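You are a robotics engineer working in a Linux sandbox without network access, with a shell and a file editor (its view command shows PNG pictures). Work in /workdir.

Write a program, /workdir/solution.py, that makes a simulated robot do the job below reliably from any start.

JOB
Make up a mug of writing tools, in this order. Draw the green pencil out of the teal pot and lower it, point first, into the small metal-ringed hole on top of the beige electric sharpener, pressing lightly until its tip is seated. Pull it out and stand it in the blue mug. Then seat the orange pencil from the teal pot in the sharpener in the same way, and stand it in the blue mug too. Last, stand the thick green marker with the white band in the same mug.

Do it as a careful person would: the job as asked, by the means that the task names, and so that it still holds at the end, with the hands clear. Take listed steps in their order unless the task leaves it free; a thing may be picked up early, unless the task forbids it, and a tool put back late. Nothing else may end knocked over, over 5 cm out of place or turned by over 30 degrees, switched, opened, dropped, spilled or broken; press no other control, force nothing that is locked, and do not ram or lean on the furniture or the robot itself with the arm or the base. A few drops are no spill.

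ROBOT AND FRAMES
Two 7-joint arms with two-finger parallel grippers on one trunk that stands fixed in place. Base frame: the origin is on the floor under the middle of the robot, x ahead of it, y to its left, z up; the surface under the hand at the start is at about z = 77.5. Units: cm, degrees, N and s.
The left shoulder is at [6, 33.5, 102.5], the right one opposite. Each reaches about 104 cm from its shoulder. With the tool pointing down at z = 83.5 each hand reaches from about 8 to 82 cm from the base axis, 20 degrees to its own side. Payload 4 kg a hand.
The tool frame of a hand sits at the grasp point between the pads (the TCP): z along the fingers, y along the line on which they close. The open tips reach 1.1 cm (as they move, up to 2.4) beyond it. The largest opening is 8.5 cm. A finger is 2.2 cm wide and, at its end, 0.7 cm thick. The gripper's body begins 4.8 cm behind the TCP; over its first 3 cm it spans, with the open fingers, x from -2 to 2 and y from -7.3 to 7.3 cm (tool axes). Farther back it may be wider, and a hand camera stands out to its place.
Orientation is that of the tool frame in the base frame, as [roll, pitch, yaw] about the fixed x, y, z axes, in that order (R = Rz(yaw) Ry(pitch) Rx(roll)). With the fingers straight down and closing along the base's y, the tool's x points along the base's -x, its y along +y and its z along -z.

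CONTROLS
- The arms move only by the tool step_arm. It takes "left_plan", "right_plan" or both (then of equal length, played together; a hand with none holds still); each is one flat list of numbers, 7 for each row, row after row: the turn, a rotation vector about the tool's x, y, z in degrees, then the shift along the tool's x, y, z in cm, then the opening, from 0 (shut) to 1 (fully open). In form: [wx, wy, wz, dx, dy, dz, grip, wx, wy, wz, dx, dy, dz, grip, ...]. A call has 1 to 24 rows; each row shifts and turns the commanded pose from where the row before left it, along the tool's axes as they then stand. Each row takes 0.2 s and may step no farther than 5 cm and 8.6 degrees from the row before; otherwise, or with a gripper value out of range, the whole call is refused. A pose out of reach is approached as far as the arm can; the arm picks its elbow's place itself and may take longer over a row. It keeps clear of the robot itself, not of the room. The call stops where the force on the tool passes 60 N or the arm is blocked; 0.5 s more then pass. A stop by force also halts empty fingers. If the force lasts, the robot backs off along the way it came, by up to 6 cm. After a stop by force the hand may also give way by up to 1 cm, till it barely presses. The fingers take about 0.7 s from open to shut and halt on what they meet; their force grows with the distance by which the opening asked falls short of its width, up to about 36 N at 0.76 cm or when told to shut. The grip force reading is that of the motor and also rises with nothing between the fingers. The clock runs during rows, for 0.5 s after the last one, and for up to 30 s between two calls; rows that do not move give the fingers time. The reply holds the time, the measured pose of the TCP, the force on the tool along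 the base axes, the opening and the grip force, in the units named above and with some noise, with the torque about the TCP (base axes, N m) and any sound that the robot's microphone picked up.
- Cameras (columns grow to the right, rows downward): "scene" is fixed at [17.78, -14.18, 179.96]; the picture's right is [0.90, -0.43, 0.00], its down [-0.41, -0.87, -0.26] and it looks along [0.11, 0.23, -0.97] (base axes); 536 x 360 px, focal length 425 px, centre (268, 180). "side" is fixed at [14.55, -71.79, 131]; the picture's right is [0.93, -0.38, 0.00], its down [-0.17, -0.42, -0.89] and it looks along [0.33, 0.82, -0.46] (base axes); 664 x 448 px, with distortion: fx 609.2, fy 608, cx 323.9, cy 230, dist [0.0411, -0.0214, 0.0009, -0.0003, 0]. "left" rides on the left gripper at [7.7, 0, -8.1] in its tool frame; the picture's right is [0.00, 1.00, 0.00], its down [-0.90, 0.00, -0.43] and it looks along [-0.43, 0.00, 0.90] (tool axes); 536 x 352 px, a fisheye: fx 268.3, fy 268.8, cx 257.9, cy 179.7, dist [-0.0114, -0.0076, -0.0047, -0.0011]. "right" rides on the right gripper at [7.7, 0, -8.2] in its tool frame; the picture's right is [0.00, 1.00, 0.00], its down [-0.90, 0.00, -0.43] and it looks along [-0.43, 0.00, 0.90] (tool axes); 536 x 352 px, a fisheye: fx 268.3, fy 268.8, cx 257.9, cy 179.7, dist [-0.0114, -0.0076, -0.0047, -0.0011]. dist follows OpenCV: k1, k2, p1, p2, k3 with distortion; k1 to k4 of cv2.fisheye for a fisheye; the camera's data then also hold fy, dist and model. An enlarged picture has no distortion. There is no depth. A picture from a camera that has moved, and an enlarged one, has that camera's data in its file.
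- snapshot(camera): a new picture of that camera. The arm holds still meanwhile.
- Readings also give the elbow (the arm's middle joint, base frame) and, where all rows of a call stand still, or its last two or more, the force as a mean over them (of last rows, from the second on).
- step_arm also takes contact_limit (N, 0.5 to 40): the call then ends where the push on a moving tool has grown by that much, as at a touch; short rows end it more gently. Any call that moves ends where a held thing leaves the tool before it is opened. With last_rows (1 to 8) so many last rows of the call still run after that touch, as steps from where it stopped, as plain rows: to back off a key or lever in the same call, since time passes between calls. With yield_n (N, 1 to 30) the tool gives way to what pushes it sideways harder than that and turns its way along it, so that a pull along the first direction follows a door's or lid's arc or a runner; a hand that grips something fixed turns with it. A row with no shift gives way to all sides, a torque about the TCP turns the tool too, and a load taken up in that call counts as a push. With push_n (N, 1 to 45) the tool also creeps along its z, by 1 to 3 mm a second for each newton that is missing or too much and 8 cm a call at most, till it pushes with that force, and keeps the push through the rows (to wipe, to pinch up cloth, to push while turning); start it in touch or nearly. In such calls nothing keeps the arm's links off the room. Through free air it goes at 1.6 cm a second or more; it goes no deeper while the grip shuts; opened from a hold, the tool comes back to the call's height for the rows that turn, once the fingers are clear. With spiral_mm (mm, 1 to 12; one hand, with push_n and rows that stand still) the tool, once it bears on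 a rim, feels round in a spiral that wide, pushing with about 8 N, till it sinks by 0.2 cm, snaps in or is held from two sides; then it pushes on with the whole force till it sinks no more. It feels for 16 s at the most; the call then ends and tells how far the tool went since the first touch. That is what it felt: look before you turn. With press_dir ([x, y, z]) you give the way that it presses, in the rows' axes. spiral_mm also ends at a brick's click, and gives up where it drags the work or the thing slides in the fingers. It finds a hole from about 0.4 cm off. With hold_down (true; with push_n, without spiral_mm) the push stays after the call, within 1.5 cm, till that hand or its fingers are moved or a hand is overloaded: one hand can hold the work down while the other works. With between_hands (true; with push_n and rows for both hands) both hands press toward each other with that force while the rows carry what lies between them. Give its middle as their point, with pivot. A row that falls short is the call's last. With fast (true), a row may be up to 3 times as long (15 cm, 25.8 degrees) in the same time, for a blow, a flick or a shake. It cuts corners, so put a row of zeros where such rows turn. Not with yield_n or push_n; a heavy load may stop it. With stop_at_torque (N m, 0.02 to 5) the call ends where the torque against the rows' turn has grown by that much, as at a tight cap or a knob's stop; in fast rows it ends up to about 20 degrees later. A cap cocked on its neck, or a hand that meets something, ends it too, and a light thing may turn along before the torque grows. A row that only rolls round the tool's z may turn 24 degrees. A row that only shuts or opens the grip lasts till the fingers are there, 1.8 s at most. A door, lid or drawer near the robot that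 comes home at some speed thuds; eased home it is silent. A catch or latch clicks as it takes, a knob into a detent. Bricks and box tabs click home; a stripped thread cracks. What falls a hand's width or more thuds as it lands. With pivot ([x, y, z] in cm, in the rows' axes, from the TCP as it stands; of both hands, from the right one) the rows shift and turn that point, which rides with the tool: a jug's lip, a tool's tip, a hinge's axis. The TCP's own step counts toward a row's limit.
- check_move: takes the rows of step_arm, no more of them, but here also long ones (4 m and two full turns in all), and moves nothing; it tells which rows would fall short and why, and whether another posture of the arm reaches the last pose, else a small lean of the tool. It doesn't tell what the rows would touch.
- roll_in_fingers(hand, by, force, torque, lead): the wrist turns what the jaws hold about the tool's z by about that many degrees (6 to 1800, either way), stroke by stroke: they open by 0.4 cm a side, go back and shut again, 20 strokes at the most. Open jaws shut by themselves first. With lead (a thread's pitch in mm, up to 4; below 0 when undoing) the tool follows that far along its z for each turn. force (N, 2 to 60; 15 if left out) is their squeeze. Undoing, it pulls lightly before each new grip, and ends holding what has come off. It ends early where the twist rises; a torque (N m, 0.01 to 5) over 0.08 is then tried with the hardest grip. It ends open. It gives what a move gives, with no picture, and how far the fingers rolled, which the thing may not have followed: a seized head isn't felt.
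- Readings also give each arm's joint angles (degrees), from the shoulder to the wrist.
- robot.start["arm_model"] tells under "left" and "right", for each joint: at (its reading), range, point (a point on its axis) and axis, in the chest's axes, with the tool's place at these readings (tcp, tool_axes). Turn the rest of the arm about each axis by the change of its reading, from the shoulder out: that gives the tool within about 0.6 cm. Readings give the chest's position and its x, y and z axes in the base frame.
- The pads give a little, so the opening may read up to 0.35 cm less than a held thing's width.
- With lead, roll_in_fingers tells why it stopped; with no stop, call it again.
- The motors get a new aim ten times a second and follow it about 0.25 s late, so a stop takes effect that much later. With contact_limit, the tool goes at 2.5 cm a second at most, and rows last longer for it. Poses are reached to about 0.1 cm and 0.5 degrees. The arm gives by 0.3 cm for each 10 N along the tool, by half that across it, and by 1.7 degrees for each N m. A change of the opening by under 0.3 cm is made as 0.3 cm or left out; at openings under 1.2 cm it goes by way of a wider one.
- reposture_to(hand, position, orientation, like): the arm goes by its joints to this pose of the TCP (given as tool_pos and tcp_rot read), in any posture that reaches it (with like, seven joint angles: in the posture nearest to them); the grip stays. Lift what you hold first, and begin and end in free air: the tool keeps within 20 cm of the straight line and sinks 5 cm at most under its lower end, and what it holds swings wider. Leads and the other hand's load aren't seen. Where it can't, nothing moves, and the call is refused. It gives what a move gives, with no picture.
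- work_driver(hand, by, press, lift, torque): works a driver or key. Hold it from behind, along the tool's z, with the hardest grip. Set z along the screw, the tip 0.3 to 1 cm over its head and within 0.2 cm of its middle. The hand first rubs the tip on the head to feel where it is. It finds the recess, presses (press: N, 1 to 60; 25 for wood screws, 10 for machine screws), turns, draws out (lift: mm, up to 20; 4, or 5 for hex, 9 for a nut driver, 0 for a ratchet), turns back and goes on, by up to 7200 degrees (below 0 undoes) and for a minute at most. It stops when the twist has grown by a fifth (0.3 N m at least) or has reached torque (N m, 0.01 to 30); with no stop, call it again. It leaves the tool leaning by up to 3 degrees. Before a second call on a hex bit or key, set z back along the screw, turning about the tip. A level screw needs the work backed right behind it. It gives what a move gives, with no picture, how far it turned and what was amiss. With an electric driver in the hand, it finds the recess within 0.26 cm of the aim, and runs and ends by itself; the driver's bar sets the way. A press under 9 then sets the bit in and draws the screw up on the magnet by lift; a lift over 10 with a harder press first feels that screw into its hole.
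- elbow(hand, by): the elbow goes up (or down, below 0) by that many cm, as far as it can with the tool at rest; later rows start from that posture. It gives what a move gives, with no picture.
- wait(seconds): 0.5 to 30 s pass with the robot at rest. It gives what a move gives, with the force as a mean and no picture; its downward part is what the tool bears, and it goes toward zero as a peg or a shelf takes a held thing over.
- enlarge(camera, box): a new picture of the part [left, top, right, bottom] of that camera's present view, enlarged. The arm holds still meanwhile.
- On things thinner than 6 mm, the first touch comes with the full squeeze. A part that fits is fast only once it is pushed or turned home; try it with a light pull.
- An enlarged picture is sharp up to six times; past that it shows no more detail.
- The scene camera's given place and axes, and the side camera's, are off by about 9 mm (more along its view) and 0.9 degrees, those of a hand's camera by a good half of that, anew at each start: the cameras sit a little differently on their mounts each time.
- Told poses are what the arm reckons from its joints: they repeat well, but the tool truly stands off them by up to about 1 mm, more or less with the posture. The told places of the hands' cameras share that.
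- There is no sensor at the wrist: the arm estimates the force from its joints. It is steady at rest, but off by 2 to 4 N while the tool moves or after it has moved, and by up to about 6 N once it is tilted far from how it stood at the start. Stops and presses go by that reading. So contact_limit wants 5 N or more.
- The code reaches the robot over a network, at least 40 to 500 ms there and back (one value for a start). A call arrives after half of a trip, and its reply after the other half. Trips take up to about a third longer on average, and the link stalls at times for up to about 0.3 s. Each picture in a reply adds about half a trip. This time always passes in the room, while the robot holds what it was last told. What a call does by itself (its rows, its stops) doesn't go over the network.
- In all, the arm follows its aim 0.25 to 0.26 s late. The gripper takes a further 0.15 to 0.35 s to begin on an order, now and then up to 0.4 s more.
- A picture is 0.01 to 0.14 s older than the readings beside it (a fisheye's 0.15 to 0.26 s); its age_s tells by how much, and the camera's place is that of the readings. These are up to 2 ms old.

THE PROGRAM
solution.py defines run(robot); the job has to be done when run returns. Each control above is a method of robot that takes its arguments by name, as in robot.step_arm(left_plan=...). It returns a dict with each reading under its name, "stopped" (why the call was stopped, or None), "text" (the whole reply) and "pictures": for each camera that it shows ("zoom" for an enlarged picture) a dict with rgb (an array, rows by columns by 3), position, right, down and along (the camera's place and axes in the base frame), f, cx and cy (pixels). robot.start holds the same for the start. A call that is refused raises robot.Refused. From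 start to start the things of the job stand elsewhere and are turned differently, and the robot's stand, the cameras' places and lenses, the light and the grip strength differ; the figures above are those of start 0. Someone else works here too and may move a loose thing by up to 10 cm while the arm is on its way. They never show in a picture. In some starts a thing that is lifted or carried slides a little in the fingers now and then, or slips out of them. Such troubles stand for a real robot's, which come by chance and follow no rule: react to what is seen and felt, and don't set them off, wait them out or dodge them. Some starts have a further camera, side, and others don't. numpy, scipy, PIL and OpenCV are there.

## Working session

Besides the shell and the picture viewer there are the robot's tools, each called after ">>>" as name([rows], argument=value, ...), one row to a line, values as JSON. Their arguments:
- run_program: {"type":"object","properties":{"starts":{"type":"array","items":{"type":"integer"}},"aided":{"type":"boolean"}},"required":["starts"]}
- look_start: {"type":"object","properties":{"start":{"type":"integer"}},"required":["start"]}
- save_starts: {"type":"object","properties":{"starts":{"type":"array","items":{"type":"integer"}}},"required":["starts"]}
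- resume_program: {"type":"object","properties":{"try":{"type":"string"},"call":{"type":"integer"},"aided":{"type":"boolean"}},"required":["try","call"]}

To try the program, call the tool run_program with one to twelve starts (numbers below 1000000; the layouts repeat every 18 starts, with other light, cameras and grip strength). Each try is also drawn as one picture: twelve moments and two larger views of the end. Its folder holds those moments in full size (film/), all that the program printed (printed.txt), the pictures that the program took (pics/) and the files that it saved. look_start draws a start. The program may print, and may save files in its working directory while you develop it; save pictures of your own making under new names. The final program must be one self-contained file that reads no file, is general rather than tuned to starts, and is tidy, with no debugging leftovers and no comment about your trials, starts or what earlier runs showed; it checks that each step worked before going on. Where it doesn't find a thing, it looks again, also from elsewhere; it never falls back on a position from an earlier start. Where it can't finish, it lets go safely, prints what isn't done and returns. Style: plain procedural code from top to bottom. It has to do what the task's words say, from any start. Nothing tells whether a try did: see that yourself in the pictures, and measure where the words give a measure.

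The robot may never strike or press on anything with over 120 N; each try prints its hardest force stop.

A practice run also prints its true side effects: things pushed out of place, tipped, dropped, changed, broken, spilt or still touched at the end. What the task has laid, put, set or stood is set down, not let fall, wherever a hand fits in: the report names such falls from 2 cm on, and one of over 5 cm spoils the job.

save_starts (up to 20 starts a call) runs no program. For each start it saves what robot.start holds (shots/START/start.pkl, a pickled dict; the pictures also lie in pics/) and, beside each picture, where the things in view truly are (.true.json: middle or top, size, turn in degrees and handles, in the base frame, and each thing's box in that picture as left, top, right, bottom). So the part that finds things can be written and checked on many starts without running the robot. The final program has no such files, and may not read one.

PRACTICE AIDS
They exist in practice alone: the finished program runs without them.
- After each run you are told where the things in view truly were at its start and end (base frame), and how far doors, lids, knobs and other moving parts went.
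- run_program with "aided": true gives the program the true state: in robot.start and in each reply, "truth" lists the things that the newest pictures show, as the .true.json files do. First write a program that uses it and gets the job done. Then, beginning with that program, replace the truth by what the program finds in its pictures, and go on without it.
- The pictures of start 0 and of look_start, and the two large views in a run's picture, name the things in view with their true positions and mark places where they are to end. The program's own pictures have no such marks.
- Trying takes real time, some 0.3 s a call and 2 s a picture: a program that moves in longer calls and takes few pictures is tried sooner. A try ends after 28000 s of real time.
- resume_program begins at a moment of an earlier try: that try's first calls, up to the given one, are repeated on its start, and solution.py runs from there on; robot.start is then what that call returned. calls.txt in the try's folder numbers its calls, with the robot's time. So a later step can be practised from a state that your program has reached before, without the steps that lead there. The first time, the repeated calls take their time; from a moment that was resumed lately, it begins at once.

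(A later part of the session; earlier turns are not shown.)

```bash
cd /workdir && sed -n 960,1406p solution.py
```

```text
def check_grip():
    if held and not gripping(held["thing"]):
        raise Setback(f"the {held['thing']['name']} left the fingers")


def seen_aside(thing, rod, stretch):
    """How far beside the given rod the hand's camera sees the thing; infinite if it does not."""
    view = look(worker, [rod[0] + along * rod[1] for along in stretch], 2.5)
    trace = trace_rod(thing, view, rod, stretch, (1.0, 1.0))
    if not trace:
        return np.inf, view, None
    return max(np.linalg.norm(np.cross(point - rod[0], rod[1])) for point in trace), view, trace


def grip_is_unchanged():
    """Whether the hand's camera sees the held thing where it is believed to be."""
    thing, rod = held["thing"], held_rod()
    aside, _, trace = seen_aside(thing, rod, (-2.0, 7.0))
    check_grip()
    return aside < 0.5 and abs((trace[0] - rod[0]) @ rod[1] - thing["paint"][0][0]) < 1.0


def close_on(thing, rod, must_see):
    """Shuts the fingers and makes sure that the thing is between them, by their opening and if asked by eye."""
    opening = arms[worker]["opening"]
    set_opening(0.0)
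    tip, up = (v * [1, 0, 1] for v in in_tool(rod, tool_pose()))
    grip = (tip, unit(up))
    aside = seen_aside(thing, in_room(grip, tool_pose()), (0.0, thing["length"]))[0] if must_see else 0.0
    if aside > 0.9 or not gripping(thing):
        set_opening(opening)
        move_to(shifted(tool_pose(), 3.0 * UP - 4.0 * tool_pose()[1][:, 2]), 1.0)
        raise Setback(f"the fingers missed the {thing['name']}")
    held.update(thing=thing, rod=grip, doubts=0)
    forget_pencil(ends(thing, rod)[1])
    world["travel_height"] = TRAVEL_HEIGHT


def draw_out(thing, rod):
    """Takes a standing pencil by its upper end and draws it out along its own line.

    The fingers close across the cup's rim and tip the pencil off it, so that the cup is not jolted.
    """
    tip, up = rod
    top = tip + thing["length"] * up
    others = [pencil for pencil in standing_pencils() if apart(pencil[1], top) > 0.8]
    plans = []
    for turn, opening in itertools.product(range(5, 141, 5), (3.6, 2.6)):
        axes = pointing(arm_azimuth(top) + turn, STANDING_SLANT)
        outward = np.clip(up @ axes[:, 1] / 0.15, -1.0, 1.0)
        line = unit(STANDING_GRIP * up - OFF_THE_RIM * outward * axes[:, 1])
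        grasp = (tip + STANDING_GRIP * line, turn_onto(UP, line) @ axes)
        plan = [shifted(grasp, 3.0 * line - 5.0 * grasp[1][:, 2]), grasp, shifted(grasp, 12.0 * line)]
        balls = swept(hand_balls(opening), plan[:1] + path_through(plan, 1.5))
        gap = min(gap_to_pencils(balls, others), gap_to_furniture(balls), 1.2)
        score = gap + 0.2 * opening + 0.8 * abs(outward) - 0.003 * abs(turn - 55) - 0.3 * awkwardness(plan)
        plans.append((score, opening, plan))
    plans.sort(key=lambda entry: -entry[0])
    set_opening(plans[0][1])
    plans = [plan for _, opening, plan in plans if opening == plans[0][1]]
    _, grasp, lifted = plans[travel(worker, plans)]

    aside, view, _ = seen_aside(thing, rod, (10.0, thing["length"]))
    eraser = top - 0.3 * up
    misses = [np.linalg.norm(np.cross(sight_line(view, pixel), eraser - view["position"]))
              for pixel in eraser_pixels(view, eraser)]
    if aside > 0.5 or min(misses, default=np.inf) > 0.5:
        raise Setback(f"the {thing['name']} is not where it was")
    move_to(grasp, 0.5, contact_limit=6)
    close_on(thing, rod, must_see=False)
    move_to(lifted, 1.5)


def lying_plan(rod, grip):
    grasp = lying_grasp(rod, *grip)
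    return [shifted(grasp, 6.0 * UP), grasp, shifted(grasp, 1.5 * UP)]


def lying_grips(thing, rod):
    """Grips (distance from the tip, slant) that have room on a lying rod, best first.

    The working grip comes first where it fits; with any other the rod has to be laid out afresh.
    """
    working, hand, grips = (LYING_GRIP, LYING_SLANT), hand_balls(2 * thing["radius"] + LYING_PLAY), []
    pencils = [pencil for pencil in standing_pencils() if apart(pencil[1], ends(thing, rod)[1]) > 0.8]
    others = itertools.product(np.arange(2.2, thing["length"] - 1.4, 1.5), (45, 65, 90, 115, -65, -90, -115, -135))
    for grip in [working, *others]:
        plan = lying_plan(rod, grip)
        place, axes = plan[1]
        balls = swept(hand, [shifted(plan[1], height * UP) for height in range(0, 16, 2)])
        gap, back = min(gap_to_pencils(balls, pencils), gap_to_cups(balls), 1.5), min(gap_to_machines(balls), 1.5)
        lowest = np.min(balls[:, 2] - balls[:, 3])
        if gap < -0.5 or lowest < DESK - 0.1 or axes[2, 2] > -0.6 or (grip is working and back < -0.5):
            continue
        failures = sum(apart(place, other) < 2.0 for other in world["tried"])
        score = gap + 0.4 * back - 2.0 * axes[2, 2] - 0.03 * abs(grip[0] - thing["length"] / 2)
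        grips.append((score + 5.0 * (grip is working) - 2.0 * failures - 0.3 * awkwardness(plan), grip))
    return [grip for _, grip in sorted(grips, key=lambda entry: -entry[0])]


def look_again(thing, rod):
    """The lying rod as it is seen from close by."""
    if max(end[2] for end in ends(thing, rod)) > DESK + thing["radius"] + 1.0:
        if seen_aside(thing, rod, (0.0, thing["length"]))[0] < 0.7:
            return rod
    else:
        middle = np.mean(ends(thing, rod), axis=0)
        found = find_lying(thing, look(worker, ends(thing, rod), 3.0), middle, 2.0)
        if found and apart(found[0], middle) < 1.0 and abs(found[1] @ rod[1]) > 0.99:
            return lying_at(thing, found[0], found[1] * np.sign(found[1] @ rod[1]))
    raise Setback(f"the {thing['name']} is not where it was")


def pose_to_rise_from(rod):
    """A pose close by from which the hand and the lying rod in it can rise without catching on a cup or a pencil."""
    balls = np.vstack([hand_balls(1.5), rod_balls(held["thing"], held["rod"])])
    start, choices = shifted(tool_pose(), 1.5 * UP), []
    for distance, turn in itertools.product((0.0, 1.5, 3.0, 4.5), (0, 90, 180, 270)):
        pose = shifted(start, distance * heading(azimuth_of(rod[1]) + turn))
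        rising = swept(balls, [shifted(pose, height * UP) for height in range(20)])
        gap = min(gap_to_pencils(rising, standing_pencils()), gap_to_cups(rising), 1.2)
        choices.append((gap - 0.1 * distance - 0.2 * (turn > 0) - 5.0 * (not within_arms_length(worker, [pose])), pose))
    return max(choices, key=lambda choice: choice[0])[1]


def take_lying(thing, rod):
    """Picks up a rod that lies on the desk or on other things; tells whether the grip is fit for work."""
    set_opening(2 * thing["radius"] + LYING_PLAY)
    grips = lying_grips(thing, rod)
    plans = [lying_plan(rod, grip) for grip in grips]
    number = travel(worker, [[raised(worker, plan[0]), *plan] for plan in plans])
    grip, (over, grasp, _) = grips[number], plans[number]
    world["tried"].append(grasp[0])
    move_to(over, 1.0, contact_limit=8)
    rod = look_again(thing, rod)
    move_to(shifted(lying_grasp(rod, *grip), 1.0 * UP), 0.5, contact_limit=6)
    if feel_along(UP * (-1.0 if thing is MARKER else -1.8), 0.12):
        move_to(shifted(tool_pose(), 0.15 * UP))
    close_on(thing, rod, must_see=True)
    world["tried"].clear()
    move_to(pose_to_rise_from(rod), 0.7)
    return grip == (LYING_GRIP, LYING_SLANT)


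def release(away):
    opening = 2 * held["thing"]["radius"] + RELEASE_PLAY
    held.clear()
    set_opening(opening)
    move_to(away, 1.0)


def lay_down():
    """Lays the held rod on a free part of the desk, turned to suit the right hand's working grip; gives the place."""
    thing, (tip, up), plans = held["thing"], held["rod"], []
    taken_from = np.mean(ends(thing, held_rod()), axis=0)
    for x, y, azimuth in itertools.product((45.0, 49.0, 53.0), range(-16, 17, 8), (90, 115, 140, 165)):
        middle = np.array([x, world["pot"][1] + y, DESK + thing["radius"]])
        rod = lying_at(thing, middle, heading(azimuth))
        axes, next_plan = level_axes(up, rod[1]), lying_plan(rod, ())
        place = rod[0] - axes @ tip
        down = (at_height(place, max(place[2], DESK + 0.1 + fingertip_drop(axes))), axes)
        if apart(middle[:2], taken_from[:2]) > 3.0 and within_arms_length("right", [shifted(next_plan[0], 22.0 * UP)]):
            balls = np.vstack([swept(hand_balls(4.0), [down, *next_plan]), rod_balls(thing, rod)])
            gap = min(gap_to_pencils(balls, standing_pencils()), gap_to_furniture(balls), 4.0)
            score = gap - 0.02 * apart(middle, taken_from) - awkwardness([down])
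            plans.append((score, [shifted(down, 4.0 * UP), down]))
    plans = [plan for _, plan in sorted(plans, key=lambda entry: -entry[0])]
    over, down = plans[travel(worker, plans)]
    feel_along(down[0] - tool_pose()[0], 0.3)
    middle = np.mean(ends(thing, held_rod()), axis=0)
    release(over)
    return middle


def clear_away():
    """Parks the working hand. What it holds is put on a free part of the desk, or else on what is right below."""
    if held and gripping(held["thing"]):
        with contextlib.suppress(Setback):
            lay_down()
    if held and gripping(held["thing"]):
        feel_along((DESK - tool_pose()[0][2]) * UP, 0.5)
        release(shifted(tool_pose(), 10.0 * UP))
    held.clear()
    park(worker)
    set_opening(FULL_OPENING)


def suits_other_hand(thing, rod):
    """Whether the watching hand can take a lying rod in far more ways than the working hand."""
    plans = [lying_plan(rod, grip) for grip in lying_grips(thing, rod)]
    ways = {hand: sum(within_arms_length(hand, [raised(hand, plan[0]), *plan]) for plan in plans) for hand in arms}
    return ways[watcher] > 3 * ways[worker]


def fetch(thing, rod):
    """Has the other hand lay a far rod out for the working hand; gives the place."""
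    park(worker)
    swap_hands()
    try:
        take_lying(thing, rod)
        return lay_down()
    finally:
        persist(clear_away)
        swap_hands()


# ---------------------------------------------------------------- the sharpener

def measure_at_ring():
    """Measures the held rod and the ring together, with both hands' cameras."""
    thing, guess = held["thing"], held_rod()
    points = [world["ring"], guess[0], guess[0] + 10.0 * guess[1]]
    views = [look(hand, points, 3.0) for hand in (worker, watcher)]
    check_grip()
    rings = [find_ring(view, world["ring"], 3.0) for view in views]
    if not all(rings):
        search_for_ring(world["ring"])
        raise Setback("the sharpener's ring was not in view")
    world["ring"] = rings[0][0]
    views[1] = dict(views[1], position=views[1]["position"] + rings[0][0] - rings[1][0])
    for slack in ((0.6, 0.6), (4.0, 1.5)):
        traces = [(view, trace_rod(thing, view, guess, (-2.5, 10.5), slack)) for view in views]
        if all(trace and apart(*trace) > 5.0 for _, trace in traces):
            line = line_from_traces(traces, guess)
            first_paint = along_line(line, views[1], traces[1][1][0])
            held["rod"] = in_tool((line[0] + (first_paint - thing["paint"][0][0]) * line[1], line[1]), tool_pose())
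            return
    raise Setback(f"the {thing['name']} could not be measured in the fingers")


def go_to_sharpener():
    """Holds the rod upright over the ring, with the other camera watching from the side; gives the azimuth."""
    ring = world["ring"]
    azimuths = [arm_azimuth(ring) + turn for turn in (35, 45, 25, 55)]
    plans = [[holding_pose(held["rod"], (ring + height * UP - back * heading(azimuth), UP), azimuth)
              for height, back in ((5.0, 2.5), (-SEAT_DEPTH, 0.0))] for azimuth in azimuths]
    azimuth = azimuths[travel(worker, plans)]
    travel(watcher, [[aiming_pose(watcher, ring + 5.0 * UP, azimuth - across, tilt, 33.0)]
                     for tilt, across in itertools.product((35.0, 25.0, 45.0), (88, 80, 96, 108))])
    measure_at_ring()
    return azimuth


def line_up(azimuth):
    """Brings the tip to just over the middle of the hole."""
    move_to(holding_pose(held["rod"], (world["ring"] + 1.5 * UP, UP), azimuth), 1.0, contact_limit=6)
    for _ in range(3):
        measure_at_ring()
        goal = at_height(world["ring"], SHARPENER_TOP + 0.7)
        if apart(held_rod()[0][:2], goal[:2]) < 0.06 and held_rod()[0][2] < goal[2] + 0.3:
            return
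        if angle_between(held_rod()[1], UP) > 0.8:
            move_to(holding_pose(held["rod"], (goal, UP), azimuth), 0.3)
        for _ in range(4):
            miss = goal - held_rod()[0]
            if np.linalg.norm(miss[:2]) < 0.03 and abs(miss[2]) < 0.2:
                break
            move_to(shifted(tool_pose(), miss), 0.3)


def press_home():
    """Lowers the pencil into the hole and presses lightly; tells whether it met its seat."""
    if feel_along(-1.5 * UP, 0.1) or feel_along((SHARPENER_TOP - SEAT_DEPTH + 0.8 - held_rod()[0][2]) * UP, 0.3):
        return False
    unloaded = upward_force()
    for _ in range(12):
        follow(worker, straight_path(tool_pose(), shifted(tool_pose(), -0.2 * UP), 0.08))
        if upward_force() - unloaded > SEAT_FORCE:
            return upward_force(1.5) - unloaded > SEAT_FORCE / 2
    return False


def seat_in_sharpener():
    azimuth = go_to_sharpener()
    for _ in range(6):
        line_up(azimuth)
        pressed = press_home()
        lowest, before = tool_pose(), held["rod"]
        move_to(shifted(lowest, (SHARPENER_TOP + 2.0 - held_rod()[0][2]) * UP), 0.8)
        measure_at_ring()
        depth = SHARPENER_TOP - max(in_room(rod, lowest)[0][2] for rod in (before, held["rod"]))
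        if pressed and depth > SEAT_DEPTH - 0.6:
            return
    raise Setback(f"the {held['thing']['name']} did not go home in the sharpener")


# ---------------------------------------------------------------- standing things in a cup

def standing_plans(thing, grip, cup, kept_free=None):
    """Ways to stand a rod in a cup, best first, and the room that the best one needs.

    A plan's poses are: high up, just over the rim, down on the floor, and drawn back.
    """
    centre, depth = world[cup["name"]], cup["rim"] - cup["floor"]
    off_centre = cup["bore"] - thing["radius"] - 0.3 - depth * np.tan(np.radians(LEAN_IN_CUP))
    hand, load = hand_balls(2 * thing["radius"] + RELEASE_PLAY), rod_balls(thing, grip)
    pencils, plans = standing_pencils(), []
    for turn, side in itertools.product([*range(10, 141, 13), -25, -40, -55], range(-180, 180, 18)):
        azimuth = arm_azimuth(centre) + turn
        lean = azimuth + 180 + side
        rod = (at_height(centre, cup["floor"]) + off_centre * heading(lean), leaning(lean, LEAN_IN_CUP))
        down = holding_pose(grip, rod, azimuth)
        over, away = shifted(down, (depth + 2.5) * UP), shifted(down, 7.0 * rod[1] - 3.0 * down[1][:, 2])
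        highs = [shifted(over, (world["travel_height"] - cup["rim"] - 2.0) * UP - back * heading(azimuth))
                 for back in (0.0, 8.0)]
        high = next((pose for pose in highs if within_arms_length(worker, [pose, over, down, away])), None)
        if high is None:
            continue
        plan = [high, over, down, away]
        path = [(a[0] + share * (b[0] - a[0]), down[1]) for a, b in zip(plan, plan[1:])
                for share in np.linspace(0.2, 1, 5)]
        hands, loads = swept(hand, path), swept(load, path[:10])
        gaps = [gap_to_pencils(hands, pencils), gap_to_furniture(hands) + 0.5, 2 * gap_to_pencils(loads, pencils) + 1]
        if kept_free is not None:
            gaps.append(gap_to_pencils(kept_free, [ends(thing, rod)]) + 0.5)
        score = np.minimum(gaps, 2.5).sum() + 2 * min(*gaps, 2.5) - 0.004 * (abs(turn - 50) + abs(side))
        plans.append((score - (turn < 0) - awkwardness(plan), plan, np.vstack([hands, loads])))
    if not plans:
        raise Setback(f"the {cup['name']} is out of reach")
    plans.sort(key=lambda entry: -entry[0])
    return [plan for _, plan, _ in plans], plans[0][2]


def room_for_marker():
    lying = (np.array([0.0, 0.0, DESK + MARKER["radius"]]), heading(0.0))
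    return standing_plans(MARKER, in_tool(lying, lying_grasp(lying)), MUG)[1]


def cup_shift(cup):
    """How far the cup is seen from where it was; None if it has gone from there."""
    centre = world[cup["name"]]
    found = find_cup(cup, look(worker, centre, 8.0), centre, 3.0)
    if not found or apart(found[0], centre) > 1.5:
        return None
    world[cup["name"]] = found[0]
    return found[0] - centre


def stand_in(cup):
    """Lowers the held rod to the cup's floor, leaning against the rim, and lets go."""
    park(watcher)
    thing = held["thing"]
    kept_free = room_for_marker() if cup is MUG and thing is not MARKER else None
    plans, _ = standing_plans(thing, held["rod"], cup, kept_free)
    _, over, down, away = plans[travel(worker, plans)]
    if held["doubts"] < 3 and not grip_is_unchanged():
        held["doubts"] += 1
        go_to_sharpener()
        raise Setback(f"the {thing['name']} seemed to have slid and was measured again")
    move_to(over, 1.5, contact_limit=8)
    shift = cup_shift(cup)
    if shift is None:
        search_for_cup(cup, world[cup["name"]])
        raise Setback(f"the {cup['name']} is not where it was")
    over, down, away = (shifted(pose, shift) for pose in (over, down, away))
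    move_to(over, 1.0)
    if not feel_along(down[0] + 1.0 * UP - tool_pose()[0], 0.5, 8.0):
        feel_along(down[0] - 0.1 * UP - tool_pose()[0], 0.15)
    check_grip()
    if held_rod()[0][2] > cup["floor"] + 1.2 or cup_shift(cup) is None:
        move_to(over, 1.0)
        raise Setback(f"the {thing['name']} did not get down into the {cup['name']}")
    release(away)


# ---------------------------------------------------------------- the job

def begin(robot):
    start = robot.start
    link.update(robot=robot, readings=dict(start))
    world.update(pencils={}, tried=[], travel_height=TRAVEL_HEIGHT)
    held.clear()
    for hand in (worker, watcher):
        (place, axes), picture, model = tool_pose(hand), start["pictures"][hand], start["arm_model"][hand]
        joints = np.array(model["point"])
        camera = dict(picture, position=axes.T @ (picture["position"] - place),
                      **{axis: axes.T @ picture[axis] for axis in ("right", "down", "along")})
        plain, desk = with_colours(picture, (0.0, 0.0)), level_grid(at_height(place, DESK), 12.0, 0.5)
        arms[hand] = {
            "opening": FULL_OPENING, "camera": camera, "mount_error": np.zeros(6),
            "desk_colour": [np.nanmedian(sample(picture, plain[name], desk)) for name in ("redness", "blueness")],
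            "shoulder": start["chest position"] + joints[1] @ np.array(start["chest axes"]),
            "length": apart(joints[1], joints[3]) + apart(joints[3], joints[5]),
            "hand_length": apart(joints[5], model["tcp"]),
        }


def survey():
    search_for_cup(POT, tool_pose()[0])
    calibrate_camera()
    search_for_ring(np.array([BACK_ROW_X + 8.0, 0.0, DESK]))
    search_for_cup(MUG, world["pot"] + 25.0 * heading(90.0))


def bring_to_mug(thing, seated, cups):
    """Works on one thing, first sought in these cups, till it is seen standing in the mug or hope is gone."""
    near, lost = world["pot"], 0
    for _ in range(16):
        try:
            if not held:
                park(watcher)
                cup, rod = locate(thing, cups, near)
                if cup is MUG and thing in seated:
                    return True
                if angle_between(rod[1], UP) < 40.0:
                    draw_out(thing, rod)
                elif suits_other_hand(thing, rod):
                    cups, near = [], fetch(thing, rod)
                    continue
                elif not take_lying(thing, rod):
                    cups, near = [], lay_down()
                    continue
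            if thing not in seated:
                seat_in_sharpener()
                seated.append(thing)
            stand_in(MUG)
            cups, near = [MUG], world["mug"]
        except Setback as setback:
            print(f"{thing['name']}: {setback}")
            lost += isinstance(setback, NotFound)
            if held and not gripping(thing):
                cups, near = [POT, MUG], held_rod()[0]
                world["travel_height"] = SHARPENER_TOP - SEAT_DEPTH + PENCIL["length"] + 1.5
                held.clear()
            if lost > 1:
                break
    return False


def run(robot):
    begin(robot)
    to_do, seated = list(JOB), [MARKER]
    if persist(survey):
        while to_do and bring_to_mug(to_do[0], seated, [POT]):
            to_do.pop(0)
    if not to_do:
        persist(lambda: to_do.extend(missing_from_mug()))
        to_do = [thing for thing in to_do if not bring_to_mug(thing, seated, [MUG, POT])]
    persist(lambda: park(watcher))
    persist(clear_away)
    for thing in to_do:
        missed = "stood in the mug" if thing in seated else "seated in the sharpener and stood in the mug"
        print(f"Not done: the {thing['name']} still has to be {missed}.")
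    if not to_do:
        print("Both pencils were seated in the sharpener, and all three things stand in the mug.")
```

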